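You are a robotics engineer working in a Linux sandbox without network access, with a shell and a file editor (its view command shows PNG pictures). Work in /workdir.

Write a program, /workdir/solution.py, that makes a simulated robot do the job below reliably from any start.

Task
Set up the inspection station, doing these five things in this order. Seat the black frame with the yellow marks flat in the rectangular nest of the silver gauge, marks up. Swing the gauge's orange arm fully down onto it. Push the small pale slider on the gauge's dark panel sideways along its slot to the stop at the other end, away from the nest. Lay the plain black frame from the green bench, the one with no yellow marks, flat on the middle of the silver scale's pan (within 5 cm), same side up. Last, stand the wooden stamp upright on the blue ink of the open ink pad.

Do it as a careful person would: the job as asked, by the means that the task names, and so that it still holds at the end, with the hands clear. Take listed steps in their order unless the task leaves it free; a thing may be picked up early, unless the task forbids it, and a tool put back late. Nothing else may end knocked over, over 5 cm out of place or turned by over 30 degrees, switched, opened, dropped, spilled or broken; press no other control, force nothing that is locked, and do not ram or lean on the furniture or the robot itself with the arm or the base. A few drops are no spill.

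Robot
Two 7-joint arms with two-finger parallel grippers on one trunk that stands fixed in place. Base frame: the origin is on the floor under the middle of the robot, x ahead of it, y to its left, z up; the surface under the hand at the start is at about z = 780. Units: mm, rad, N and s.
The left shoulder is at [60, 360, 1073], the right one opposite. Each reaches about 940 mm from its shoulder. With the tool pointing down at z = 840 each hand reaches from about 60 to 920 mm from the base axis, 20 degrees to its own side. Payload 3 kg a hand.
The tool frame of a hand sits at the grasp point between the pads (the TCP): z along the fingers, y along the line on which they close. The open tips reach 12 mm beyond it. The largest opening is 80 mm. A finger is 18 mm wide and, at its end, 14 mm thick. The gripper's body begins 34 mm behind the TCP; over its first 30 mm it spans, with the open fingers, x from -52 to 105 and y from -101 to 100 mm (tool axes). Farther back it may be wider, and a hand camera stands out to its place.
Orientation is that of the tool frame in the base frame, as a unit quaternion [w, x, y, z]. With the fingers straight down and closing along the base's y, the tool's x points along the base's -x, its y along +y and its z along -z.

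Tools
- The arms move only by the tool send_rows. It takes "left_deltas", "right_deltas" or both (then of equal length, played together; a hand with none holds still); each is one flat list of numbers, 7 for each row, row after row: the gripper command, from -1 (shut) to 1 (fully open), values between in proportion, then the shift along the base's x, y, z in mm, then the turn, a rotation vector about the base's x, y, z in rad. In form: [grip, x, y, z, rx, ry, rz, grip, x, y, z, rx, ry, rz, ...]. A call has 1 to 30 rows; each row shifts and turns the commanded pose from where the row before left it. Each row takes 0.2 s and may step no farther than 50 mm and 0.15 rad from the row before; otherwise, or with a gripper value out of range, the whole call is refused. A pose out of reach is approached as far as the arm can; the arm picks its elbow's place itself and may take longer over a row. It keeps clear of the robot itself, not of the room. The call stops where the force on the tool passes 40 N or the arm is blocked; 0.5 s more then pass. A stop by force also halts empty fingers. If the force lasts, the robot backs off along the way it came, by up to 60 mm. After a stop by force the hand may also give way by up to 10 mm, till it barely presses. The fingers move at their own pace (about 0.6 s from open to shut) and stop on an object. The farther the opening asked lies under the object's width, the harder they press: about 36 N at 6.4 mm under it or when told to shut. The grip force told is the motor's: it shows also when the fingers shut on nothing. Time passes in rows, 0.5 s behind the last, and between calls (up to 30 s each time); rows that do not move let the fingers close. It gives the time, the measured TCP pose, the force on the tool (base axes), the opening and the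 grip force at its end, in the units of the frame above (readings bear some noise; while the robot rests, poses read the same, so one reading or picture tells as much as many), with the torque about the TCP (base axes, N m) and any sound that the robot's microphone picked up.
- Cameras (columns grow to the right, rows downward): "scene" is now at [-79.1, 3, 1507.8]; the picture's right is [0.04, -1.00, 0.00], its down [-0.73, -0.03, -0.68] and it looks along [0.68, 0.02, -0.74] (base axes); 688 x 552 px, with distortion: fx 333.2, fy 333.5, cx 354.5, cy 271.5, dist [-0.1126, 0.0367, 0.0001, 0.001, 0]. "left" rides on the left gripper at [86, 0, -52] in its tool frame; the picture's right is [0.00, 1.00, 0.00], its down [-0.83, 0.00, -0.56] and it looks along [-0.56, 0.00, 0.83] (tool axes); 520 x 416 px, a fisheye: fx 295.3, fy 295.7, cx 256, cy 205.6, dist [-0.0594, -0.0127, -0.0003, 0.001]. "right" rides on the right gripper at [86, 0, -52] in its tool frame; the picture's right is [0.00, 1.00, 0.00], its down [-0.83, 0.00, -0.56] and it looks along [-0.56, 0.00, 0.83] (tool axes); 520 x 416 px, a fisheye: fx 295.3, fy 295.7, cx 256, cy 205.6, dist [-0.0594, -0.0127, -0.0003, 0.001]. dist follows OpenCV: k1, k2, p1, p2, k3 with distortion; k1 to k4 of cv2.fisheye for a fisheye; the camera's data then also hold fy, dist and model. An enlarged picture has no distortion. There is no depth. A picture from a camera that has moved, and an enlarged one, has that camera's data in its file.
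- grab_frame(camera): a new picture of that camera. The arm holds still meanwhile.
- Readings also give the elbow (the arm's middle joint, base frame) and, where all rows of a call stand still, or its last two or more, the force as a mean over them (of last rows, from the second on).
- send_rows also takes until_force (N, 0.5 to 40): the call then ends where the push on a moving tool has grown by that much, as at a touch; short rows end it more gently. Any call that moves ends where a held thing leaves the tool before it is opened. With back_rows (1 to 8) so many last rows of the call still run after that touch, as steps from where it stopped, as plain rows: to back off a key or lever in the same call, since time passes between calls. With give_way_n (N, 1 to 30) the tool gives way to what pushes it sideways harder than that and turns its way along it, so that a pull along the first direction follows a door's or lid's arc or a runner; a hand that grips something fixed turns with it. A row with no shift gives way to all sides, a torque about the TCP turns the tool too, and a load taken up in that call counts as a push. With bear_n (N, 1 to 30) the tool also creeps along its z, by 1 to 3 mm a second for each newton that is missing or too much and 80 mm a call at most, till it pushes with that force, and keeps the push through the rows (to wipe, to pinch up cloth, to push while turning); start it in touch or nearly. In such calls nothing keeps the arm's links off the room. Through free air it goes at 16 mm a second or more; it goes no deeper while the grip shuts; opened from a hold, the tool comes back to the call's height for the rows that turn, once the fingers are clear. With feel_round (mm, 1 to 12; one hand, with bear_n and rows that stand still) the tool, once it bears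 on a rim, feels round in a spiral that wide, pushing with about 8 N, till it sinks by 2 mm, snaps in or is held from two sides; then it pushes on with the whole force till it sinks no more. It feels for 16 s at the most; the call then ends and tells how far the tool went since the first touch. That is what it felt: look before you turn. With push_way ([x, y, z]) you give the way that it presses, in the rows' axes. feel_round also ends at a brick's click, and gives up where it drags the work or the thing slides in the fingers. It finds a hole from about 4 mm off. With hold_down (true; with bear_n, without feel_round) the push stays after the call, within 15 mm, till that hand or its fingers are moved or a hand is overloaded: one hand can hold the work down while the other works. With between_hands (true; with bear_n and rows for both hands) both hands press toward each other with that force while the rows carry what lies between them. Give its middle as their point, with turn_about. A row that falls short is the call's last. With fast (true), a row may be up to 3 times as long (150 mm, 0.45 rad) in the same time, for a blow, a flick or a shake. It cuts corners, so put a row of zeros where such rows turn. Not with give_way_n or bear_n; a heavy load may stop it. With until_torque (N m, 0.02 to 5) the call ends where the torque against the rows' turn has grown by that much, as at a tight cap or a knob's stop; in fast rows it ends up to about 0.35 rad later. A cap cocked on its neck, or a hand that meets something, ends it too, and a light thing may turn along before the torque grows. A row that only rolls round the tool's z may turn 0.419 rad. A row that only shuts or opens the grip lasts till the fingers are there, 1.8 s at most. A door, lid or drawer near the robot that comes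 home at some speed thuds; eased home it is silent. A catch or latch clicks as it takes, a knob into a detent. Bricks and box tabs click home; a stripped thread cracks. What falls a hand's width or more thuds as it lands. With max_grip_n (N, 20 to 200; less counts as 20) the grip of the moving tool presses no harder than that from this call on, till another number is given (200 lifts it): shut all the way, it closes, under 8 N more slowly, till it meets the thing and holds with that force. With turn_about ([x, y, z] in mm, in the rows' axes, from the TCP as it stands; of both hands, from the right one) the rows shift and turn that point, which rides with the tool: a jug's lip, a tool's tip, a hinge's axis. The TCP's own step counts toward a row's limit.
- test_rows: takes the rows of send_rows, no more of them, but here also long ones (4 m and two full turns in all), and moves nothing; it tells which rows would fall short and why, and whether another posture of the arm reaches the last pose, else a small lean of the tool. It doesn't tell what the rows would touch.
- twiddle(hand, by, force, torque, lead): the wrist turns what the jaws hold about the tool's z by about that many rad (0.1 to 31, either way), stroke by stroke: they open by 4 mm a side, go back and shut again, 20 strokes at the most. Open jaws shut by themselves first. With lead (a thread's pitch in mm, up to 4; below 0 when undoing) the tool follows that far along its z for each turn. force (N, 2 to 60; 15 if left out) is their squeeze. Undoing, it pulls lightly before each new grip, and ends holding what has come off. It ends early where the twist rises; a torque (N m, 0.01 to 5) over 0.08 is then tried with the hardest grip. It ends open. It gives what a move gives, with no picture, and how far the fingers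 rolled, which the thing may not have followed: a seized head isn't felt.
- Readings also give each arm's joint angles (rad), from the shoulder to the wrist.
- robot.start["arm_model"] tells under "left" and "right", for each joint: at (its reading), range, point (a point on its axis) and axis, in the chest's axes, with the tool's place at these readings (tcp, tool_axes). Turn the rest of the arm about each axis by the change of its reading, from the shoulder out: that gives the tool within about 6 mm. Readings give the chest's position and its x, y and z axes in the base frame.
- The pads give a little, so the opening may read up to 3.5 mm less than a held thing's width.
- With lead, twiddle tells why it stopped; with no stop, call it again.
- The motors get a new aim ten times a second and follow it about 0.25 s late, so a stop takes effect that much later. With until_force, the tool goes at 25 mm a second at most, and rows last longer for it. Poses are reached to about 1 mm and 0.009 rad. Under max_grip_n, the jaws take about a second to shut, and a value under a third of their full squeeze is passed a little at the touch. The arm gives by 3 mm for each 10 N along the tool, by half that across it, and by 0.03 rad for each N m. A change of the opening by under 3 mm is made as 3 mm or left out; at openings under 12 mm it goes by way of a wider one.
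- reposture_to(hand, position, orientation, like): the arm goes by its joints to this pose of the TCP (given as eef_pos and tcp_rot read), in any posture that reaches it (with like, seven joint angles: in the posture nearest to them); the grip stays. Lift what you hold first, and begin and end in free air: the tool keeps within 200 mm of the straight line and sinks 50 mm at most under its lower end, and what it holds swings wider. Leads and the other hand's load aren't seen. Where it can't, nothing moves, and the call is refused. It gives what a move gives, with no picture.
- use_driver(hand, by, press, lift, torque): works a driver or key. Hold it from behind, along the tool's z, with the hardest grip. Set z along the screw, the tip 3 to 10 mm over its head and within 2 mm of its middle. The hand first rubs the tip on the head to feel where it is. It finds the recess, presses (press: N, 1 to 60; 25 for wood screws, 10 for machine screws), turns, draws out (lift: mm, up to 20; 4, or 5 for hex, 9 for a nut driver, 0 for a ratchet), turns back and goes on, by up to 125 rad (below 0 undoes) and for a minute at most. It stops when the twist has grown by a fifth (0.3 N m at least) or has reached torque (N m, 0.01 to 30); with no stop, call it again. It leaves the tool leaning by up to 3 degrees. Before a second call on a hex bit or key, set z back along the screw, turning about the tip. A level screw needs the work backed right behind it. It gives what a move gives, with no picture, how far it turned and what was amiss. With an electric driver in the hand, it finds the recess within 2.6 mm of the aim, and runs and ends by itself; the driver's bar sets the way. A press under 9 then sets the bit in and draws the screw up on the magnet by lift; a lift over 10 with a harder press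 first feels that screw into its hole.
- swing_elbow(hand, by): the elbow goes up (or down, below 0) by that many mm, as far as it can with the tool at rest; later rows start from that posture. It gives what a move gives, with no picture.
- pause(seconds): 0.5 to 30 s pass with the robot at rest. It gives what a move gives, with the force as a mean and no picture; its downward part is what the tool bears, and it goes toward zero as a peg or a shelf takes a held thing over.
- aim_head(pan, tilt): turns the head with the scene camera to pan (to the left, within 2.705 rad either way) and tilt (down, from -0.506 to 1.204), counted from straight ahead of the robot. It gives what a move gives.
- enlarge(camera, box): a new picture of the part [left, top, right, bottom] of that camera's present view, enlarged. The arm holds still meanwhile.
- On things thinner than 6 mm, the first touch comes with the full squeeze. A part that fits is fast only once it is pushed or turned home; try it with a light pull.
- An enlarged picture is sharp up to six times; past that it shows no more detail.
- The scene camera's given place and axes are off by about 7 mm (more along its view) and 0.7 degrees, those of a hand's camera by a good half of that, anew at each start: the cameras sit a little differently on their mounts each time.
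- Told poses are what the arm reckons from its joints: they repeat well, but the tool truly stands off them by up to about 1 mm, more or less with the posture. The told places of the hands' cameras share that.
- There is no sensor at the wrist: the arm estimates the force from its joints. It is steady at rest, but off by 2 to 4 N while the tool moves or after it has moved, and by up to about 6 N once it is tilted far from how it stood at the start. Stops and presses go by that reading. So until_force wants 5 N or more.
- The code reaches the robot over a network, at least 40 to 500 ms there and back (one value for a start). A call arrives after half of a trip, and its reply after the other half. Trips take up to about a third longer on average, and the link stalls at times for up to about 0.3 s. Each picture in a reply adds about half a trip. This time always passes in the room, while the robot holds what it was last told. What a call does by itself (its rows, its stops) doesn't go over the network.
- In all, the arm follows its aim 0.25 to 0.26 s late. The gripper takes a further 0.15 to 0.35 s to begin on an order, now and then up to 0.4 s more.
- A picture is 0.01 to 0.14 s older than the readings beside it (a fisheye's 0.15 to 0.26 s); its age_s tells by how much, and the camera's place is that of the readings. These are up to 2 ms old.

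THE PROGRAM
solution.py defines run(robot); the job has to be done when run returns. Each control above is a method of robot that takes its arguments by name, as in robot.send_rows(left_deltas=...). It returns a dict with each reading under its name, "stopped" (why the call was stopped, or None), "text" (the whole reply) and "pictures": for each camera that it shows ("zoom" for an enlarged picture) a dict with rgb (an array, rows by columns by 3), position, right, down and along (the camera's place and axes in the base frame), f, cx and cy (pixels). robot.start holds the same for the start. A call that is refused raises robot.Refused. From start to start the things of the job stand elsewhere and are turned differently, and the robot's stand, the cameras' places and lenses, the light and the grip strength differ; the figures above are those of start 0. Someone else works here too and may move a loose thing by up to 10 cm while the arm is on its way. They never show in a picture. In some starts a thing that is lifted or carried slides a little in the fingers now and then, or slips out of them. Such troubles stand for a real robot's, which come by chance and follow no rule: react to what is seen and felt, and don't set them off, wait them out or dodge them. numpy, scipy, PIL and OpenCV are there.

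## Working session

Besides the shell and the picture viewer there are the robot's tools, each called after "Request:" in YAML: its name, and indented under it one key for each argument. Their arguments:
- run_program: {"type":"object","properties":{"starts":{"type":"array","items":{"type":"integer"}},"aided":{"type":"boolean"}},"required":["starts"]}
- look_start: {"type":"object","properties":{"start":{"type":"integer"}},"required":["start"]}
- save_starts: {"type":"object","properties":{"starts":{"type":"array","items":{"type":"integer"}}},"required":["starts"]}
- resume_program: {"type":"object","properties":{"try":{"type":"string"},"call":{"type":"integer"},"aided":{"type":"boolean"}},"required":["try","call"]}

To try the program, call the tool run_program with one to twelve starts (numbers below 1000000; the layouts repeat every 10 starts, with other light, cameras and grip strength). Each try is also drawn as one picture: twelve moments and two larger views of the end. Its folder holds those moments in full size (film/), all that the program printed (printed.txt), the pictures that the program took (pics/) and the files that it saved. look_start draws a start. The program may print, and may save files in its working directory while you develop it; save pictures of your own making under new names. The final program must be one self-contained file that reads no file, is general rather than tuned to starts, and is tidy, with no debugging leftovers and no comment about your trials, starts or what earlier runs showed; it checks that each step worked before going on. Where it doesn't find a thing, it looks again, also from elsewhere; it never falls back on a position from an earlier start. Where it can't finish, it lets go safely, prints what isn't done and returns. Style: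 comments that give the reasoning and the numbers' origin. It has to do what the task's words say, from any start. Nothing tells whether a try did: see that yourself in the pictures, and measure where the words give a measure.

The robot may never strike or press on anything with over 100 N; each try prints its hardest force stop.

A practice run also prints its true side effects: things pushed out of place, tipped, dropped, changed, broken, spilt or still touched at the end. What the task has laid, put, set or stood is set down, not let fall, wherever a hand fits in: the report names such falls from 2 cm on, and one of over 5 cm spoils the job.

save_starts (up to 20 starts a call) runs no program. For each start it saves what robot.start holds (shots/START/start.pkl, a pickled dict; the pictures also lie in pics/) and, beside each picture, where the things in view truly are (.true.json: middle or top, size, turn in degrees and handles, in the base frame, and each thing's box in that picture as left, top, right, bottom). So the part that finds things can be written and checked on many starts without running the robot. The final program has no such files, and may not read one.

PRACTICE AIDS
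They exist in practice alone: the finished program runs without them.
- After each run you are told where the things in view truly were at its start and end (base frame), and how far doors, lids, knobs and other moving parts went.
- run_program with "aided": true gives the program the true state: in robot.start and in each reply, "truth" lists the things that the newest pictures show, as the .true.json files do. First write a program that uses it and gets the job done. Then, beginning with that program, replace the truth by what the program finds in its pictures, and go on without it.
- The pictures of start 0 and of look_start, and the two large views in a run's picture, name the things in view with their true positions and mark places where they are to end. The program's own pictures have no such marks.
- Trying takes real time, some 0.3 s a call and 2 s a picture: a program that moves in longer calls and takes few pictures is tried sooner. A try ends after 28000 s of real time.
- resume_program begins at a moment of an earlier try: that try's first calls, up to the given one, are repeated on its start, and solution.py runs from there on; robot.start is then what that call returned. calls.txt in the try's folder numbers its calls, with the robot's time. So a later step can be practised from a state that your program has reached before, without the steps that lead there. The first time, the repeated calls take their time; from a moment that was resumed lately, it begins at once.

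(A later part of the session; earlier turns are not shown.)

Request:
run_program:
  starts: [0]
  aided: true

```text
start 0: the program ran to its end; ended at 38 s after 32 calls; force stops 0; side effects: none; picture: runs/002_start0/film.png
truly, at the start (base frame, mm): yellow-marked master frame middle [565.0, 70.0, 798.0], turned 162.0 degrees; gauge nest top [785.0, 92.0, 792.0], turned -90.0 degrees; gauge arm middle [922.0, 85.0, 935.0], turned to 85.0 degrees (shut 0.0, open 108.0); gauge switch middle [760.0, -62.0, 833.0], slid to 0.0 (shut 0.0, open 18.0); plastic frame middle [333.0, -229.0, 798.0], turned -39.0 degrees; kitchen scale pan top [838.0, -270.0, 798.0], turned -90.0 degrees; rubber stamp middle [260.0, -40.0, 819.0], turned 94.0 degrees; ink pad top [253.0, 65.0, 794.0], turned 7.0 degrees; offcut tin middle [550.0, 235.0, 797.0], turned -87.0 degrees; plastic offcut middle [515.0, 251.0, 787.0], turned -102.0 degrees; blue wiping cloth middle [565.0, -320.0, 783.0], its own corners [[501.0, -263.0, 781.0], [500.0, -269.0, 783.0], [503.0, -269.0, 784.0], [506.0, -264.0, 786.0]], 27% lying open
truly, at the end (base frame, mm): yellow-marked master frame middle [565.0, 70.0, 798.0], turned 162.0 degrees; gauge nest top [785.0, 92.0, 792.0], turned -90.0 degrees; gauge arm middle [922.0, 85.0, 935.0], turned to 85.0 degrees (shut 0.0, open 108.0); gauge switch middle [760.0, -62.0, 833.0], slid to 0.0 (shut 0.0, open 18.0); plastic frame middle [333.0, -229.0, 798.0], turned -39.0 degrees; kitchen scale pan top [838.0, -270.0, 798.0], turned -90.0 degrees; rubber stamp middle [260.0, -40.0, 819.0], turned 94.0 degrees; ink pad top [253.0, 65.0, 794.0], turned 7.0 degrees; kitchen scale tare button middle [707.0, -344.0, 799.0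], slid to -0.0 (shut 0.0, open 2.0); kitchen scale middle [820.0, -270.0, 789.0], turned -90.0 degrees; small spray bottle trigger middle [900.0, -490.0, 960.0], turned to -0.0 degrees (shut 0.0, open 20.0); small spray bottle middle [870.0, -485.0, 892.0], turned 170.0 degrees; plastic offcut middle [515.0, 251.0, 787.0], turned -102.0 degrees; sponge middle [670.0, -450.0, 796.0]; offcut tin middle [550.0, 235.0, 797.0], turned -87.0 degrees; plastic offcut middle [551.0, 251.0, 787.0], turned -85.0 degrees
truly, parts that move: gauge arm turns from 0 (shut) to 108 (open) degrees: 85 at the start, 85 to 85 on the way, 85 at the end; gauge switch slides from 0 (shut) to 18 (open) mm: 0 at the start, 0 to 0 on the way, 0 at the end; black nipper handle turns from 0 (shut) to 20 (open) degrees: 20 at the start, 20 to 20 on the way, 20 at the end; top drawer slides from 0 (shut) to 380 (open) mm: 0 at the start, 0 to 0 on the way, 0 at the end; kitchen scale tare button slides from 0 (shut) to 2 (open) mm: -0 at the start, -0 to -0 on the way, -0 at the end; small spray bottle trigger turns from 0 (shut) to 20 (open) degrees: -0 at the start, -0 to -0 on the way, -0 at the end
]), 'along': array([ 0.5639,  0.0038, -0.8258]), 'f': 341.2, 'cx': 300.9, 'cy': 259.0, 'age_s': 0.181, 'rgb': (520, 520, 3)}
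{'position': array([ 613.2,   69.9, 1071.8]), 'right': array([-0.0034,  1.    ,  0.0024]), 'down': array([0.8259, 0.0015, 0.5638]), 'along': array([ 0.5638,  0.0039, -0.8259]), 'f': 1144.6, 'cx': 835.2, 'cy': 333.3, 'age_s': 0.197, 'rgb': (520, 520, 3)}
{'position': array([ 613.2,   69.9, 1071.8]), 'right': array([-0.0034,  1.    ,  0.0024]), 'down': array([0.8259, 0.0015, 0.5638]), 'along': array([ 0.5638,  0.0039, -0.8259]), 'f': 498.3, 'cx': 228.7, 'cy': -33.0, 'age_s': 0.191, 'rgb': (520, 520, 3)}
None [740.4, 300.8, 960.0] [740, 300, 960] []
{'position': array([690.6, 387.4, 970.4]), 'right': array([ 0.8657,  0.5005, -0.0025]), 'down': array([ 0.2573, -0.4407,  0.86  ]), 'along': array([ 0.4294, -0.7452, -0.5103]), 'f': 297.3, 'cx': 203.6, 'cy': 95.9, 'age_s': 0.188, 'rgb': (520, 520, 3)}
None [559.7, 299.4, 929.3] [560, 300, 930] []
{'position': array([559.6, 393.8, 964.9]), 'right': array([ 1.    ,  0.0088, -0.0019]), 'down': array([ 0.0076, -0.7128,  0.7014]), 'along': array([ 0.0049, -0.7014, -0.7128]), 'f': 421.9, 'cx': 254.7, 'cy': 68.3, 'age_s': 0.192, 'rgb': (520, 520, 3)}
None [500.7, 301.6, 1100.2] [500, 300, 1100] []
None [379.0, -229.2, 1060.7] [380, -229, 1060] []
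{'position': array([ 321.8, -229.5, 1143.9]), 'right': array([0.0017, 1.    , 0.    ]), 'down': array([ 0.9872, -0.0017,  0.1594]), 'along': array([ 1.594e-01, -2.000e-04, -9.873e-01]), 'f': 458.8, 'cx': 259.8, 'cy': 340.4, 'age_s': 0.226, 'rgb': (520, 520, 3)}
None [290.3, -19.8, 999.7] [290, -20, 1000] []
{'position': array([ 213.5,  -20.5, 1065.6]), 'right': array([-4.7e-03,  1.0e+00, -1.0e-04]), 'down': array([0.9116, 0.0044, 0.411 ]), 'along': array([ 0.411 ,  0.0018, -0.9116]), 'f': 330.5, 'cx': 156.4, 'cy': 408.7, 'age_s': 0.223, 'rgb': (520, 520, 3)}
None [299.7, -199.7, 950.5] [300, -200, 950] []
{'position': array([ 300.6, -294.7,  986.2]), 'right': array([-1.e+00, -2.e-03,  7.e-04]), 'down': array([-0.001 ,  0.7158,  0.6983]), 'along': array([-0.0018,  0.6983, -0.7158]), 'f': 975.1, 'cx': 113.5, 'cy': 23.4, 'age_s': 0.244, 'rgb': (520, 520, 3)}
None [741.2, -270.2, 1049.8] [740, -270, 1050] []
{'position': array([ 653.5, -270.4, 1101.5]), 'right': array([ 0.0023,  1.    , -0.    ]), 'down': array([ 0.8278, -0.0019,  0.561 ]), 'along': array([ 0.561 , -0.0012, -0.8279]), 'f': 324.3, 'cx': 259.8, 'cy': 310.6, 'age_s': 0.228, 'rgb': (520, 520, 3)}
```

```bash
cd /workdir; ls runs runs/002_start0 runs/002_start0/*/; head -c 4000 runs/002_start0/printed.txt; cat runs/002_start0/calls.txt | cut -c1-200
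```

```text
runs:
002_start0

runs/002_start0:
calls.txt
film
film.png
pics
printed.txt
solution.py

runs/002_start0/film/:
00_0s.png
01_6s.png
02_6s.png
03_11s.png
04_18s.png
05_18s.png
06_25s.png
07_25s.png
08_32s.png
09_38s.png
10_38s.png
11_38s.png

runs/002_start0/pics/:
000_left.json
000_left.png
000_right.json
000_right.png
000_scene.json
000_scene.png
002_left.json
002_left.png
003_zoom.json
003_zoom.png
006_left.json
006_left.png
007_zoom.json
007_zoom.png
009_left.json
009_left.png
010_zoom.json
010_zoom.png
011_left.json
011_left.png
012_zoom.json
012_zoom.png
014_left.json
014_left.png
015_zoom.json
015_zoom.png
017_left.json
017_left.png
018_zoom.json
018_zoom.png
021_left.json
021_left.png
022_zoom.json
022_zoom.png
026_right.json
026_right.png
027_zoom.json
027_zoom.png
029_right.json
029_right.png
030_zoom.json
030_zoom.png
033_right.json
033_right.png
034_zoom.json
034_zoom.png
036_right.json
036_right.png
037_zoom.json
037_zoom.png
/workdir/runs/002_start0 ['.link', 'solution.py', 'printed.txt', 'pics'] 3.13.15 (main, Aug  5 2026, 12:25:43) [GCC 15.3.0] 2
{'yellow-marked master frame': {'name': 'yellow-marked master frame', 'centre': [565.0, 70.0, 798.0], 'size': [190.0, 150.0, 36.0], 'yaw': 162.0, 'tilt': 0, 'foot_top_z': [780.0, 816.0]}, 'gauge nest': {'name': 'gauge nest', 'top': [785.0, 92.0, 792.0], 'size': [196.0, 156.0], 'yaw': -90.0}, 'gauge arm': {'name': 'gauge arm', 'centre': [922.0, 85.0, 935.0], 'handles': [[946.0, 85.0, 994.0]], 'moves': 'turns', 'axis': [0.0, 1.0, 0.0], 'pivot': [925.0, 85.0, 847.0], 'now': 85.0, 'shut_open': [0.0, 108.0]}, 'gauge switch': {'name': 'gauge switch', 'centre': [760.0, -62.0, 833.0], 'handles': [[760.0, -62.0, 834.0]], 'moves': 'slides', 'axis': [0.0, -1.0, 0.0], 'now': 0.0, 'shut_open': [0.0, 18.0]}, 'plastic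 frame': {'name': 'plastic frame', 'centre': [333.0, -229.0, 798.0], 'size': [190.0, 150.0, 36.0], 'yaw': -39.0, 'tilt': 0, 'foot_top_z': [780.0, 816.0]}, 'kitchen scale pan': {'name': 'kitchen scale pan', 'top': [838.0, -270.0, 798.0], 'size': [206.0, 210.0], 'yaw': -90.0}, 'rubber stamp': {'name': 'rubber stamp', 'centre': [260.0, -40.0, 819.0], 'size': [62.0, 32.0, 78.0], 'yaw': 94.0, 'tilt': 0, 'foot_top_z': [780.0, 858.0], 'handles': [[260.0, -40.0, 841.0]]}, 'ink pad': {'name': 'ink pad', 'top': [253.0, 65.0, 794.0], 'size': [96.0, 58.0], 'yaw': 7.0}, 'offcut tin': {'name': 'offcut tin', 'centre': [550.0, 235.0, 797.0], 'size': [90.0, 120.0, 35.0], 'yaw': -87.0, 'tilt': 0, 'foot_top_z': [780.0, 815.0]}, 'plastic offcut': {'name': 'plastic offcut', 'centre': [515.0, 251.0, 787.0], 'size': [19.0, 6.0, 5.0], 'yaw': -102.0, 'tilt': 1, 'foot_top_z': [784.0, 789.0]}, 'blue wiping cloth': {'name': 'blue wiping cloth', 'centre': [565.0, -320.0, 783.0], 'corners': [[629.0, -376.0, 782.0], [622.0, -257.0, 781.0], [501.0, -263.0, 781.0], [510.0, -383.0, 781.0]], 'top_z': 800.0, 'own_corners': [[501.0, -263.0, 781.0], [500.0, -269.0, 783.0], [503.0, -269.0, 784.0], [506.0, -264.0, 786.0]], 'lies_open': 0.27}}
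None [600.3, 71.0, 1080.5] [600, 70, 1080] []
time_s: 2.5
left_eef_pos: [600.3, 71.0, 1080.5]
left_tcp_rot: [-0.215, -0.002, 0.977, 0.0]
left_wrist_force: [0.1, 0.0, 1.6]
left_ft_torque: [0.01, -0.14, -0.05]
left_width: 80.1
left_grasp_force: 0.1
left_joint angles: [0.281, 0.476, 0.195, 1.353, 0.106, 1.707, 0.469]
left_elbow: [263.9, 284.7, 1317.1]
right_eef_pos: [548.1, -280.0, 1228.5]
right_tcp_rot: [0.0, 0.0, 1.0, 0.0]
right_wrist_force: [-1.0, -0.9, 0.3]
right_ft_torque: [0.18, -0.22, 0.1]
right_width: 80.1
right_grasp_force: 0.1
right_joint angles: [0.08, -0.208, 0.073, 1.897, 0.016, 1.452, 0.15]
right_elbow: [75.0, -353.0, 1398.9]
left joints allow a turn about the tool's z of: [4.712, -1.745]
chest position: [-0.1, 0.0, 1072.9]
chest axes: [[1.0, 0.0, 0.0], [0.0, 1.0, 0.0], [0.0, 0.0, 1.0]]
head pan, tilt: [0.035, 0.826]
{'position': array([ 543.7,   71.1, 1164.2]), 'right': array([-6.e-03,  1.e+00, -3.e-04]), 'down': array([0.9866, 0.006 , 0.1635]), 'along': array([ 1.635e-01,  6.000e-04, -9.866e-01]), 'f': 517.1, 'cx': 262.2, 'cy': 330.5, 'age_s': 0.183, 'rgb': (520, 520, 3)}
1.75 times; it has an f, cx and cy of its own
None [479.8, 68.8, 959.6] [480, 70, 960] []
{'position': array([ 393.5,   69.6, 1011.8]), 'right': array([4.8e-03, 1.0e+00, 5.0e-04]), 'down': array([ 0.8286, -0.0043,  0.5597]), 'along': array([ 0.5597, -0.0023, -0.8287]), 'f': 402.1, 'cx': 257.5, 'cy': 209.5, 'age_s': 0.197, 'rgb': (520, 520, 3)}
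None [699.9, 69.8, 1019.9] [700, 70, 1020] []
{'position': array([ 613.2,   69.9, 1071.9]), 'right': array([-0.0034,  1.    ,  0.0024]), 'down': array([0.8258, 0.0015, 0.5639]), 'along': array([ 0.5639,  0.0038, -0.8258]), 'f': 341.2, 'cx': 300.9, 'cy': 259.0, 'age_s': 0.181, 'rgb': (520, 520, 3)}
{'position': array([ 613.2,   69.9, 1071.8]), 'right': array([-0.0034,  1.    ,  0.0024]), 'down': array([0.8259, 0.0015, 0.5638]), 'along': array([ 0.5638,  0.0039, -0.8259]), 'f': 1144.6, 'c1 2.5 s send_rows
2 2.8 s grab_frame
3 3.4 s enlarge
4 6.0 s send_rows
5 6.3 s grab_frame
6 6.8 s enlarge
7 9.1 s send_rows
8 9.5 s grab_frame
9 10.0 s enlarge
10 10.5 s grab_frame
11 11.1 s enlarge
12 11.6 s grab_frame
13 12.1 s enlarge
14 15.1 s send_rows
15 15.4 s grab_frame
16 15.9 s enlarge
17 18.1 s send_rows
18 18.5 s grab_frame
19 19.0 s enlarge
20 22.4 s send_rows
21 24.7 s send_rows
22 25.0 s grab_frame
23 25.5 s enlarge
24 27.8 s send_rows
25 28.1 s grab_frame
26 28.7 s enlarge
27 32.2 s send_rows
28 32.6 s grab_frame
29 33.1 s enlarge
30 36.8 s send_rows
31 37.1 s grab_frame
32 37.6 s enlarge
```

View /workdir/runs/002_start0/film.png

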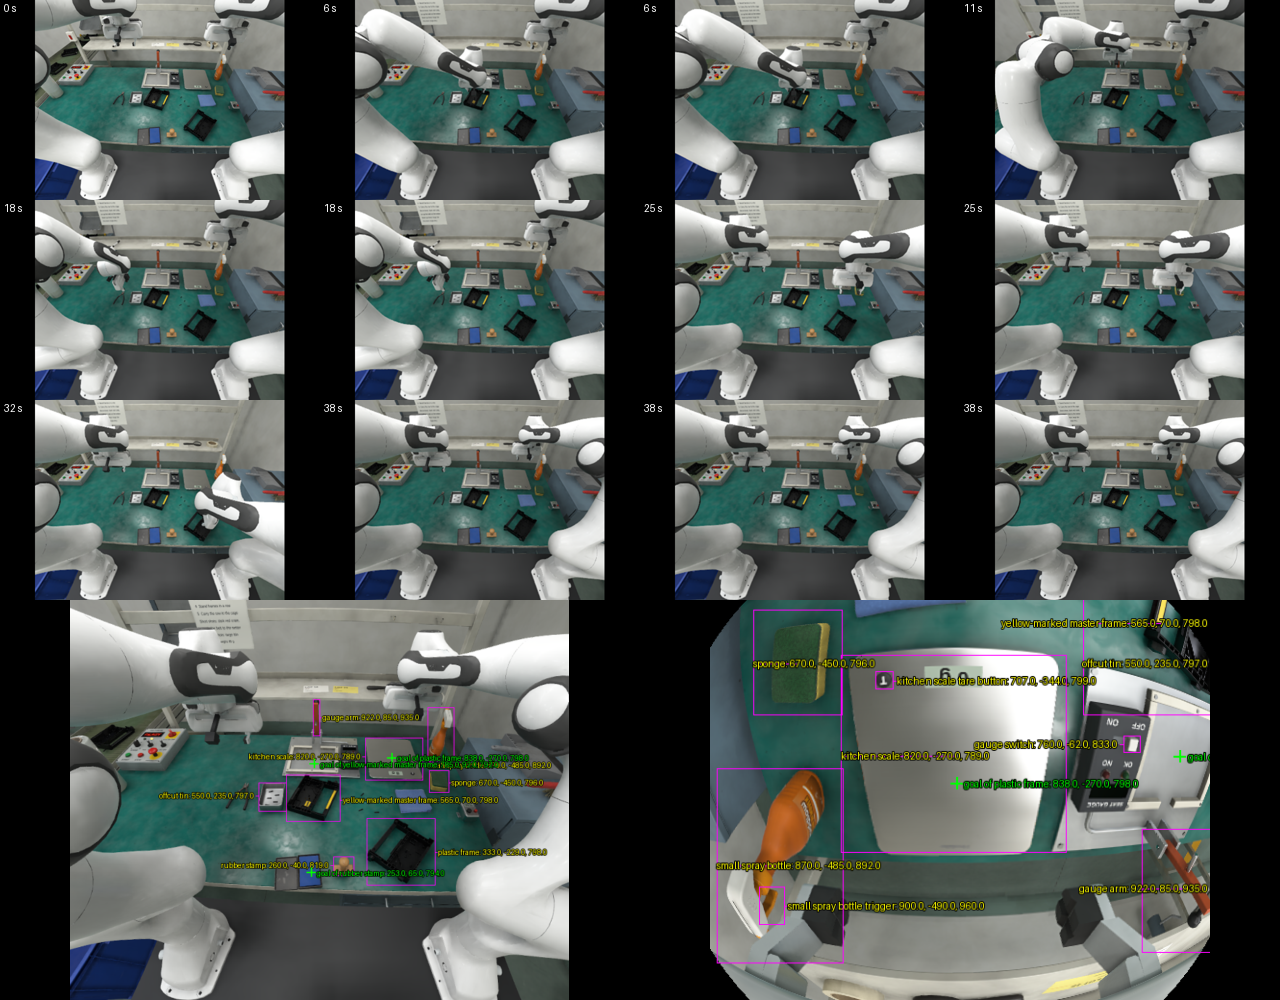

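```bash
cd /workdir; cat > w/mont.py <<'EOF'
import cv2,sys,numpy as np
def mont(files,out,cols=3,gamma=1.0,size=None):
    ims=[cv2.imread(f) if isinstance(f,str) else f for f in files]
    if size: ims=[cv2.resize(i,(size,int(size*i.shape[0]/i.shape[1])),interpolation=cv2.INTER_AREA if size<i.shape[1] else cv2.INTER_CUBIC) for i in ims]
    H=max(i.shape[0] for i in ims);W=max(i.shape[1] for i in ims)
    rows=-(-len(ims)//cols)
    M=np.zeros((rows*H,cols*W,3),np.uint8)
    for k,i in enumerate(ims):
        if i.ndim==2: i=cv2.cvtColor(i,cv2.COLOR_GRAY2BGR)
        i=(255*(i/255.)**gamma).astype(np.uint8)
        if isinstance(files[k],str): cv2.putText(i,files[k][-34:],(3,14),0,.45,(255,0,255),1)
        M[k//cols*H:k//cols*H+i.shape[0],k%cols*W:k%cols*W+i.shape[1]]=i
    cv2.imwrite(out,M)
if __name__=='__main__':
    mont(sys.argv[4:],sys.argv[1],int(sys.argv[2]),float(sys.argv[3]))
EOF
P=runs/002_start0/pics; python3 w/mont.py w/a.png 2 0.55 $P/003_zoom.png $P/007_zoom.png $P/022_zoom.png $P/027_zoom.png;  python3 w/mont.py w/b.png 3 1 $P/010_zoom.png $P/012_zoom.png $P/015_zoom.png $P/018_zoom.png $P/030_zoom.png $P/034_zoom.png
```

```text
(no output)
```

View /workdir/w/a.png

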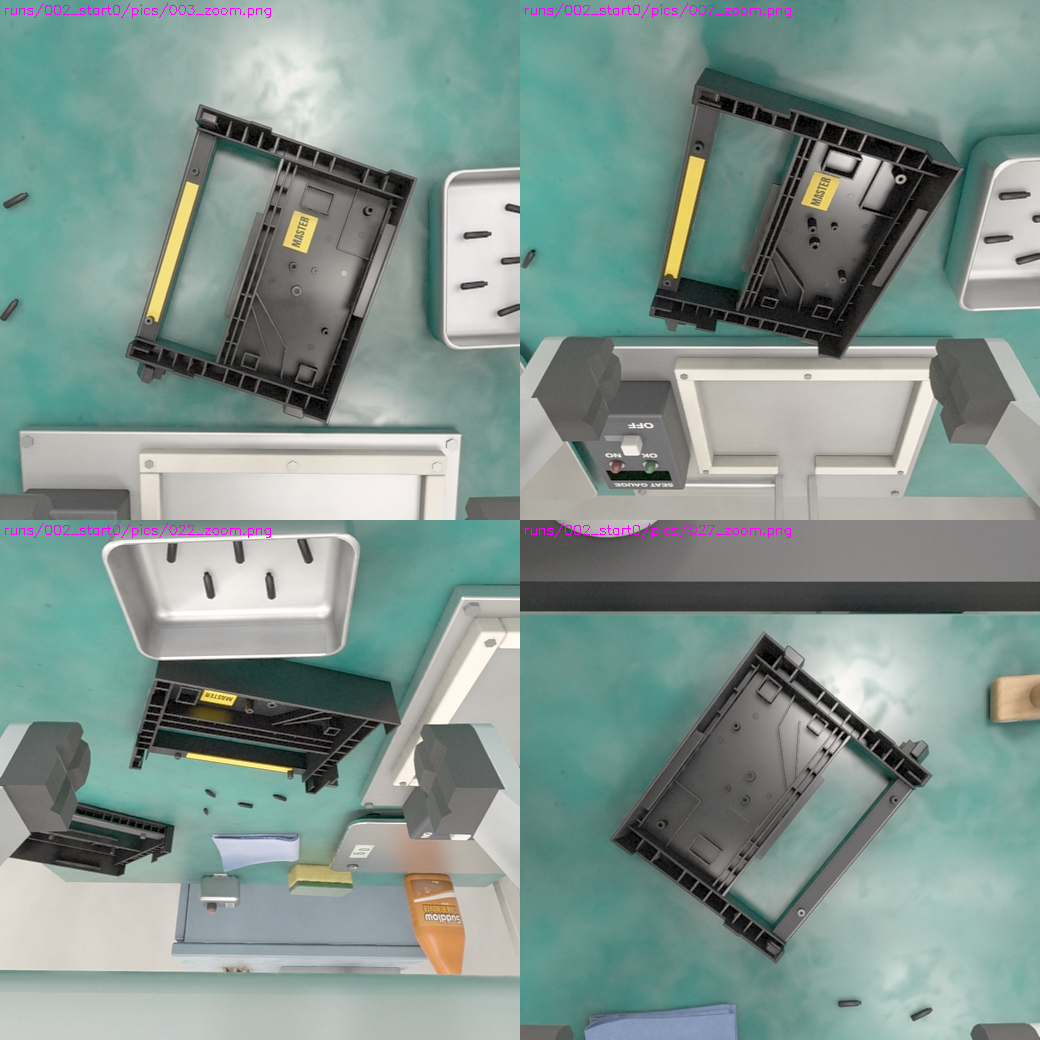

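View /workdir/w/b.png

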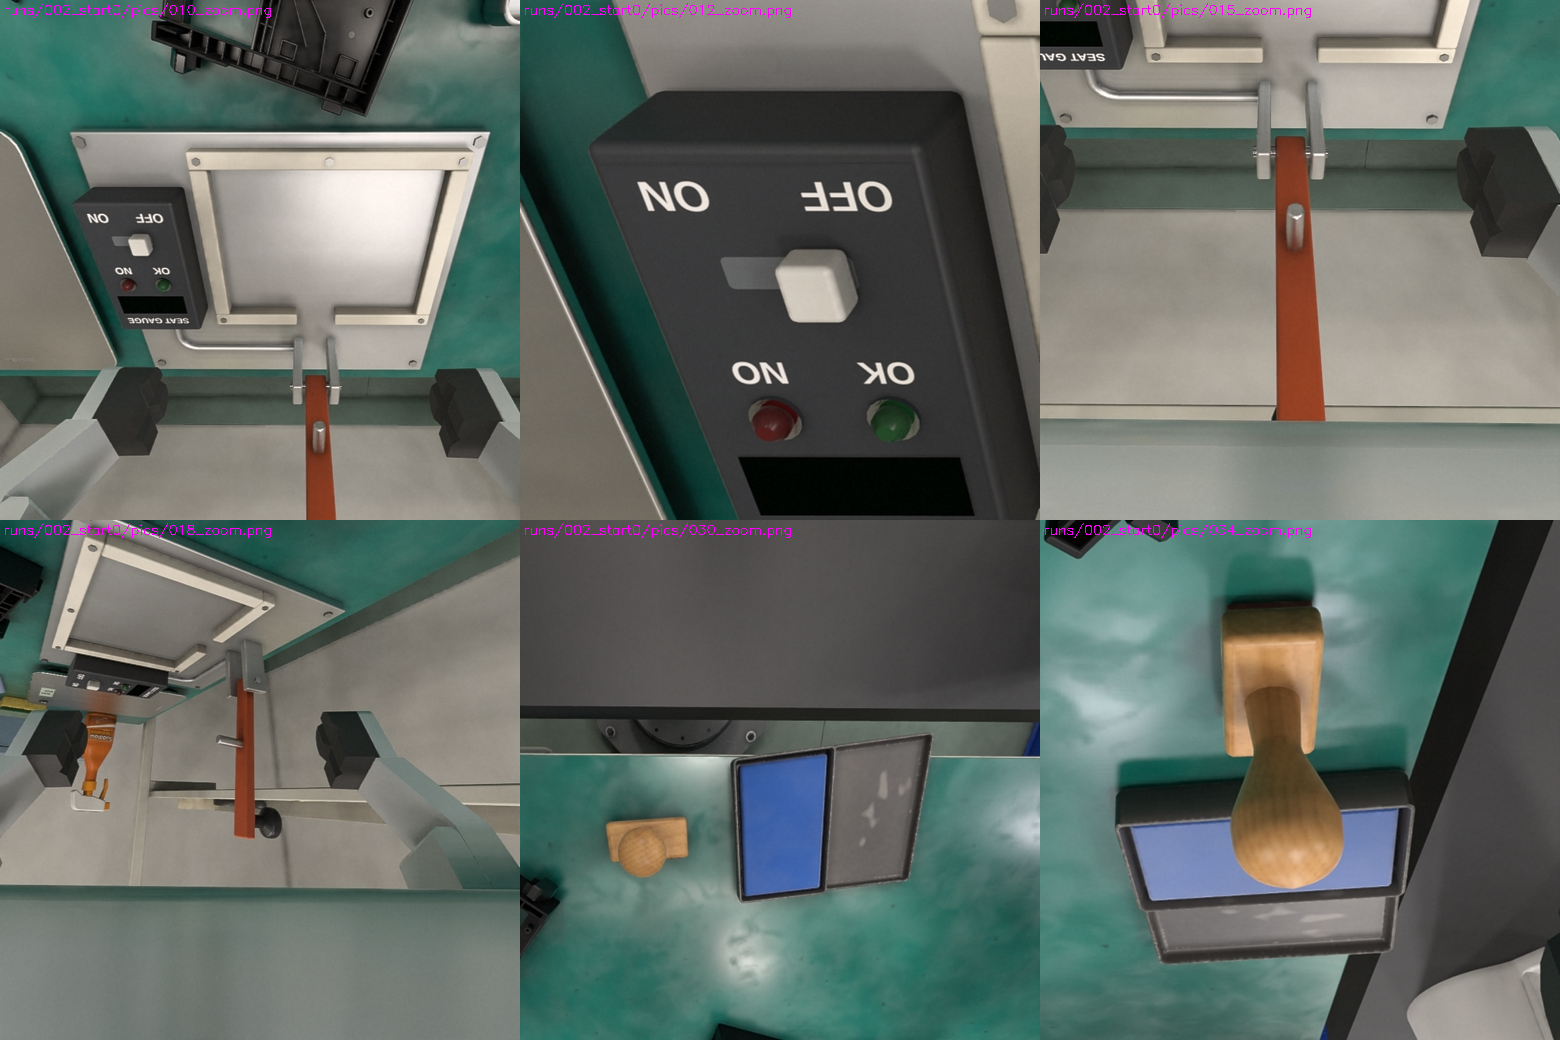

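```bash
cd /workdir; cat > w/dev.py <<'EOF'
import numpy as np, pickle, os, sys, time, json, cv2
from scipy.spatial.transform import Rotation as Rot
def R_of(q): return Rot.from_quat([q[1],q[2],q[3],q[0]]).as_matrix()
DOWN=np.diag([-1.,1,-1])
def pose(yaw=0,pitch=0,roll=0):
    return Rot.from_euler('z',yaw,degrees=True).as_matrix()@Rot.from_euler('y',-pitch,degrees=True).as_matrix()@Rot.from_euler('x',roll,degrees=True).as_matrix()@DOWN
class S: pass
def rows_to(p0,R0,p,R,g,step=45):
    d=np.array(p)-p0; rv=Rot.from_matrix(R@R0.T).as_rotvec()
    n=int(max(1,np.ceil(np.linalg.norm(d)/step),np.ceil(np.linalg.norm(rv)/0.14)))
    return [float(x) for x in [g,*(d/n),*(rv/n)]*n]
def move(h,p,R=None,g=1,step=45,**kw):
    p0=np.array(S.r[h+'_eef_pos']);R0=R_of(S.r[h+'_tcp_rot'])
    rows=rows_to(p0,R0,p,R0 if R is None else R,g,step)+[g,0,0,0,0,0,0]
    S.r=S.robot.send_rows(**{h+'_deltas':rows},**kw)
    print('move',np.round(p,1),S.r['stopped'],S.r[h+'_eef_pos'],'F',S.r[h+'_wrist_force'],'w',S.r[h+'_width'],S.r[h+'_grasp_force'])
    return S.r
def proj(c,P):
    d=np.array(P,float)-c['position']; x,y,z=d@c['right'],d@c['down'],d@c['along']
    if c.get('model')=='fisheye':
        r=np.hypot(x,y)+1e-9; t=np.arctan2(r,z); k=c['dist']; td=t*(1+k[0]*t**2+k[1]*t**4+k[2]*t**6+k[3]*t**8)
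        return c['cx']+c['f']*td*x/r, c['cy']+c['fy']*td*y/r
    x=x/z;y=y/z
    if c.get('model')=='radial':
        k=c['dist'];r2=x*x+y*y;s=1+k[0]*r2+k[1]*r2**2+k[4]*r2**3
        x,y=x*s+2*k[2]*x*y+k[3]*(r2+2*x*x),y*s+k[2]*(r2+2*y*y)+2*k[3]*x*y
    return c['cx']+c['f']*x,c['cy']+c.get('fy',c['f'])*y
CAM=np.array([86,0,-52.]);ALONG=np.array([-.5616,0,.8274])
def view(h,P,dist,yaw,pitch,half=None,roll=0):
    R=pose(yaw,pitch,roll)
    p=np.array(P)-R@(CAM+ALONG*dist)
    move(h,p,R)
    if half:
        return S.robot.enlarge(camera=h,box=[256-half,205-half,256+half,205+half])
def load(f):
    c=json.load(open(f[:-4]+'.json'))
    for k in('position','right','down','along','dist'):
        if k in c:c[k]=np.array(c[k])
    c['rgb']=cv2.imread(f)[...,::-1].copy()
    return c
EOF
cat > solution.py <<'EOF'
import sys; sys.path.insert(0,'/workdir/w')
from dev import *
def run(robot):
    S.r=robot.start;S.robot=robot
    r=robot.test_rows(left_deltas=[1,-300,100,-370,0,0,0, 1,0,0,0,0,0,1.5, 1,0,0,0,0,0,1.5, 1,0,0,0,0,0,1.5,1,700,0,0,0,0,0]); print(r)
    r=robot.test_rows(left_deltas=[1,-100,100,-370,0,0,0]); print(r)
    move('right',[450,-450,1200],pose(0))
    M=[565,70,798]
    for yaw,pitch in [(-18,-34),(-18,0),(-18,20),(-63,0),(-108,-34),(-108,0),(-108,20),(-153,0),(-198,-34),(-198,0),(-153,-10),(-63,-15),(27,0),(72,-34),(72,0),(27,-20)]:
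        view('left',M,300,yaw,pitch,125)
    G=[800,60,800]
    for yaw,pitch in [(0,-15),(0,10),(-45,0),(-75,0),(-45,-15),(30,0)]:
        view('left',G,330,yaw,pitch,170)
    for yaw,pitch in [(0,25),(-30,25),(-60,25),(-80,20)]:
        view('left',[930,85,930],300,yaw,pitch,170)
        robot.grab_frame(camera='left')
    move('left',[500,300,1100],pose(0))
    for yaw,pitch in [(0,-34),(-45,-10),(-90,-34),(-90,0),(-90,20),(-135,0),(-180,-10)]:
        view('left',[260,0,800],260,yaw,pitch,125)
    move('left',[450,300,1100],pose(-90))
    move('left',[450,450,1200],pose(0))
    for yaw,pitch in [(0,-15),(0,10),(45,0),(-30,0)]:
        view('right',[820,-270,800],350,yaw,pitch,170)
EOF
```

```text
(no output)
```

Request:
run_program:
  starts: [0]

```text
start 0: the program ran to its end; ended at 125 s after 84 calls; force stops 0; side effects: none; picture: runs/003_start0/film.png
truly, at the start (base frame, mm): yellow-marked master frame middle [565.0, 70.0, 798.0], turned 162.0 degrees; gauge nest top [785.0, 92.0, 792.0], turned -90.0 degrees; gauge arm middle [922.0, 85.0, 935.0], turned to 85.0 degrees (shut 0.0, open 108.0); gauge switch middle [760.0, -62.0, 833.0], slid to 0.0 (shut 0.0, open 18.0); plastic frame middle [333.0, -229.0, 798.0], turned -39.0 degrees; kitchen scale pan top [838.0, -270.0, 798.0], turned -90.0 degrees; rubber stamp middle [260.0, -40.0, 819.0], turned 94.0 degrees; ink pad top [253.0, 65.0, 794.0], turned 7.0 degrees; offcut tin middle [550.0, 235.0, 797.0], turned -87.0 degrees; plastic offcut middle [515.0, 251.0, 787.0], turned -102.0 degrees; blue wiping cloth middle [565.0, -320.0, 783.0], its own corners [[501.0, -263.0, 781.0], [500.0, -269.0, 783.0], [503.0, -269.0, 784.0], [506.0, -264.0, 786.0]], 27% lying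 open
truly, at the end (base frame, mm): yellow-marked master frame middle [565.0, 70.0, 798.0], turned 162.0 degrees; gauge nest top [785.0, 92.0, 792.0], turned -90.0 degrees; gauge arm middle [922.0, 85.0, 935.0], turned to 85.0 degrees (shut 0.0, open 108.0); gauge switch middle [760.0, -62.0, 833.0], slid to 0.0 (shut 0.0, open 18.0); plastic frame middle [333.0, -229.0, 798.0], turned -39.0 degrees; kitchen scale pan top [838.0, -270.0, 798.0], turned -90.0 degrees; rubber stamp middle [260.0, -40.0, 819.0], turned 94.0 degrees; ink pad top [253.0, 65.0, 794.0], turned 7.0 degrees; kitchen scale middle [820.0, -270.0, 789.0], turned -90.0 degrees; kitchen scale tare button middle [707.0, -344.0, 799.0], slid to -0.0 (shut 0.0, open 2.0); plastic offcut middle [589.0, -119.0, 783.0], turned -39.0 degrees; plastic offcut middle [549.0, -145.0, 783.0], turned -23.0 degrees; blue wiping cloth middle [565.0, -320.0, 783.0], its own corners [[501.0, -263.0, 781.0], [500.0, -269.0, 783.0], [503.0, -269.0, 784.0], [506.0, -264.0, 786.0]], 27% lying open; small spray bottle trigger middle [900.0, -490.0, 960.0], turned to -0.0 degrees (shut 0.0, open 20.0); sponge middle [670.0, -450.0, 796.0]; plastic offcut middle [500.0, -169.0, 783.0], turned -87.0 degrees
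truly, parts that move: gauge arm turns from 0 (shut) to 108 (open) degrees: 85 at the start, 85 to 85 on the way, 85 at the end; gauge switch slides from 0 (shut) to 18 (open) mm: 0 at the start, 0 to 0 on the way, 0 at the end; count key slides from 0 (shut) to 5 (open) mm: -0 at the start, -0 to -0 on the way, -0 at the end; zero key slides from 0 (shut) to 5 (open) mm: -0 at the start, -0 to -0 on the way, -0 at the end; black nipper handle turns from 0 (shut) to 20 (open) degrees: 20 at the start, 20 to 20 on the way, 20 at the end; kitchen scale tare button slides from 0 (shut) to 2 (open) mm: -0 at the start, -0 to -0 on the way, -0 at the end; top drawer slides from 0 (shut) to 380 (open) mm: 0 at the start, 0 to 0 on the way, 0 at the end; small spray bottle trigger turns from 0 (shut) to 20 (open) degrees: -0 at the start, -0 to -0 on the way, -0 at the end
.4 1005.6] None [607.4, 91.3, 1006.0] F [0.1, -0.1, 1.8] w 80.1 0.0
move [ 551.9   95.7 1008.9] None [551.6, 96.0, 1008.4] F [-0.7, 0.8, 2.6] w 80.1 0.1
move [491.5  32.6 994.2] None [492.1, 33.1, 994.3] F [0.8, 0.4, 1.5] w 80.1 0.1
move [ 577.8  109.3 1006.8] None [577.7, 109.2, 1006.6] F [-0.3, 0.5, 2.1] w 80.1 0.1
move [539.5  -8.4 994.2] None [539.5, -9.1, 995.0] F [-0.1, 0.4, 0.4] w 80.1 0.1
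move [ 555.7   65.3 1010.6] None [556.0, 65.9, 1010.2] F [-0.4, -0.2, 0.7] w 80.1 0.1
move [ 761.3   60.  1039.2] None [727.6, 60.9, 1033.9] F [0.0, 1.1, 0.7] w 80.1 0.1
move [ 663.8   60.  1000.4] None [663.8, 59.7, 1000.6] F [0.1, -0.4, 1.7] w 80.1 0.1
move [ 729.8  130.2 1021. ] None [729.0, 131.8, 1020.9] F [-0.5, 1.5, 0.5] w 80.1 0.1
move [ 774.3  155.9 1021. ] None [774.5, 155.1, 1020.8] F [-0.6, 0.5, 2.2] w 80.1 0.0
move [ 772.6   87.4 1039.2] None [772.8, 112.4, 1032.2] F [0.4, 0.3, 1.3] w 80.1 0.1
move [ 714.    10.3 1021. ] None [714.5, 9.3, 1021.1] F [-1.0, -0.2, 0.9] w 80.1 0.1
move [ 772.3   85.  1073. ] None [772.3, 85.7, 1073.2] F [-1.2, -0.6, 0.9] w 80.1 0.0
move [ 793.4  163.8 1073. ] None [793.5, 163.8, 1073.3] F [-0.3, 0.1, 1.2] w 80.1 0.0
move [ 851.2  221.6 1073. ] None [851.2, 221.2, 1071.8] F [-0.6, 0.4, 1.9] w 80.1 0.1
move [ 904.9  227.4 1086.2] None [871.7, 222.8, 1077.9] F [0.0, 0.2, 0.6] w 80.1 0.0
move [ 500  300 1100] None [500.6, 300.0, 1101.4] F [-0.4, -0.1, 1.8] w 80.1 0.1
move [301.5   0.  968.8] None [300.9, 0.6, 968.7] F [0.2, -0.3, 0.6] w 80.1 0.0
move [238.2  21.8 971.1] None [238.1, 21.2, 970.2] F [-0.1, -0.6, 0.4] w 80.1 0.0
move [260.  -41.5 968.8] None [259.6, -40.9, 969.4] F [-0.3, -0.5, 0.4] w 80.1 0.1
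move [260.   60.  963.1] None [260.2, 60.1, 963.1] F [0.2, -0.4, 0.6] w 80.1 0.0
move [260.  112.2 932.8] None [259.4, 111.3, 932.9] F [-0.8, 1.2, 2.4] w 80.1 0.1
move [302.4  42.4 963.1] None [302.9, 43.2, 961.9] F [-0.9, 0.3, 1.5] w 80.1 0.0
move [290.8   0.  971.1] None [290.0, 0.3, 971.1] F [-0.3, 0.1, 1.4] w 80.1 0.1
move [ 450  300 1100] None [450.5, 301.3, 1099.8] F [-0.5, 0.2, 0.9] w 80.1 0.0
move [ 450  450 1200] None [450.1, 449.4, 1200.1] F [0.1, -0.8, 1.6] w 80.1 0.1
move [ 774.7 -270.  1058.1] None [774.9, -269.9, 1057.8] F [-1.8, -0.6, 0.1] w 80.1 0.0
move [ 669.9 -270.  1014.8] None [669.6, -269.7, 1014.6] F [-1.1, 0.3, 0.2] w 80.1 0.1
move [ 741.8 -348.2 1037.6] None [741.6, -349.2, 1037.4] F [-0.8, 0.2, 0.4] w 80.1 0.1
move [ 724.3 -214.7 1037.6] None [724.9, -214.3, 1037.4] F [-0.6, 0.1, -0.2] w 80.1 0.0
```

```bash
cd /workdir; head -c 2500 runs/003_start0/printed.txt; P=runs/003_start0/pics; Z=($(ls $P/*_zoom.png)); echo ${#Z[@]} ${Z[@]##*/}; python3 w/mont.py w/a.png 3 0.5 ${Z[@]:0:3} ${Z[@]:4:3} ${Z[@]:8:2} ${Z[14]}
```

```text
{'stopped': None, 'text': 'left hand would fall short: row 1, 2, 3, 4, 5 (row 1: joint 2, 4 at its end (1 is at the shoulder); short by 61.0 mm and 0.0 rad; no clear posture reaches the last pose from here)', 'left hand would fall short': 'row 1, 2, 3, 4, 5 (row 1: joint 2, 4 at its end (1 is at the shoulder); short by 61.0 mm and 0.0 rad; no clear posture reaches the last pose from here)', 'pictures': {}}
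{'stopped': None, 'text': 'every row is in reach', 'every row is in reach': '', 'pictures': {}}
move [ 450 -450 1200] None [449.9, -450.4, 1199.8] F [-0.1, -0.9, -0.1] w 80.1 0.0
move [ 604.3   57.2 1006.8] None [603.7, 57.6, 1006.3] F [0.4, 0.4, 2.2] w 80.1 0.0
move [486.6  95.5 994.2] None [486.9, 95.1, 995.1] F [-0.9, -0.3, 1.0] w 80.1 0.0
move [427.5 114.7 954.2] None [427.0, 115.0, 954.7] F [-0.4, -0.4, 1.4] w 80.1 0.1
move [527.6 143.5 994.2] None [528.8, 143.9, 993.2] F [-2.1, 0.0, 1.1] w 80.1 0.1
move [ 552.2   30.7 1006.8] None [550.8, 30.1, 1006.6] F [-0.2, -0.1, 0.9] w 80.1 0.1
move [590.5 148.4 994.2] None [591.4, 148.9, 994.0] F [-0.3, -0.1, 1.7] w 80.1 0.1
move [609.7 207.5 954.2] None [609.4, 207.4, 954.3] F [0.2, -0.1, 1.8] w 80.1 0.1
move [638.5 107.4 994.2] None [638.4, 107.2, 994.2] F [-1.0, 0.0, 0.7] w 80.1 0.1
move [ 525.7   82.8 1006.8] None [525.9, 82.9, 1006.9] F [-0.4, 0.0, 1.6] w 80.1 0.0
move [643.4  44.5 994.2] None [643.1, 44.3, 993.7] F [-0.1, 0.5, 1.3] w 80.1 0.0
move [ 607.    91.4 1005.6] None [607.4, 91.3, 1006.0] F [0.1, -0.1, 1.8] w 80.1 0.0
move [ 551.9   95.7 1008.9] None [551.6, 96.0, 1008.4] F [-0.7, 0.8, 2.6] w 80.1 0.1
move [491.5  32.6 994.2] None [492.1, 33.1, 994.3] F [0.8, 0.4, 1.5] w 80.1 0.1
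move [ 577.8  109.3 1006.8] None [577.7, 109.2, 1006.6] F [-0.3, 0.5, 2.1] w 80.1 0.1
move [539.5  -8.4 994.2] None [539.5, -9.1, 995.0] F [-0.1, 0.4, 0.4] w 80.1 0.1
move [ 555.7   65.3 1010.6] None [556.0, 65.9, 1010.2] F [-0.4, -0.2, 0.7] w 80.1 0.1
move [ 761.3   60.  1039.2] None [727.6, 60.9, 1033.9] F [0.0, 1.1, 0.7] w 80.1 0.1
move [ 663.8   60.  1000.4] None [663.8, 59.7, 1000.6] F [0.1, -0.4, 1.7] w 80.1 0.1
move [ 729.8  130.2 1021. ] None [729.0, 131.8, 1020.9] F [-0.5, 1.5, 0.5] w 80.1 0.1
move [ 774.3  155.9 1021. ] None [774.5, 155.1, 1020.8] F [-0.6, 0.5, 2.2] w 80.1 0.0
move [ 772.6   87.4 1039.2] None [772.8, 112.4, 1032.2] F [0.4, 0.3, 1.3] w 80.1 0.1
move [ 714.    10.3 1021. ] None [714.5, 9.3, 1021.1] F [-1.0, -0.2, 0.9] w 80.1 0.1
move [ 772.3   85.  1073. ] None [772.3, 85.7, 1073.2] F [-1.2, -0.37 006_zoom.png 008_zoom.png 010_zoom.png 013_zoom.png 016_zoom.png 018_zoom.png 020_zoom.png 023_zoom.png 026_zoom.png 028_zoom.png 031_zoom.png 033_zoom.png 036_zoom.png 038_zoom.png 041_zoom.png 043_zoom.png 046_zoom.png 048_zoom.png 051_zoom.png 053_zoom.png 055_zoom.png 058_zoom.png 061_zoom.png 064_zoom.png 068_zoom.png 071_zoom.png 076_zoom.png 079_zoom.png 081_zoom.png 084_zoom.png 086_zoom.png 089_zoom.png 091_zoom.png 097_zoom.png 099_zoom.png 101_zoom.png 104_zoom.png
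```

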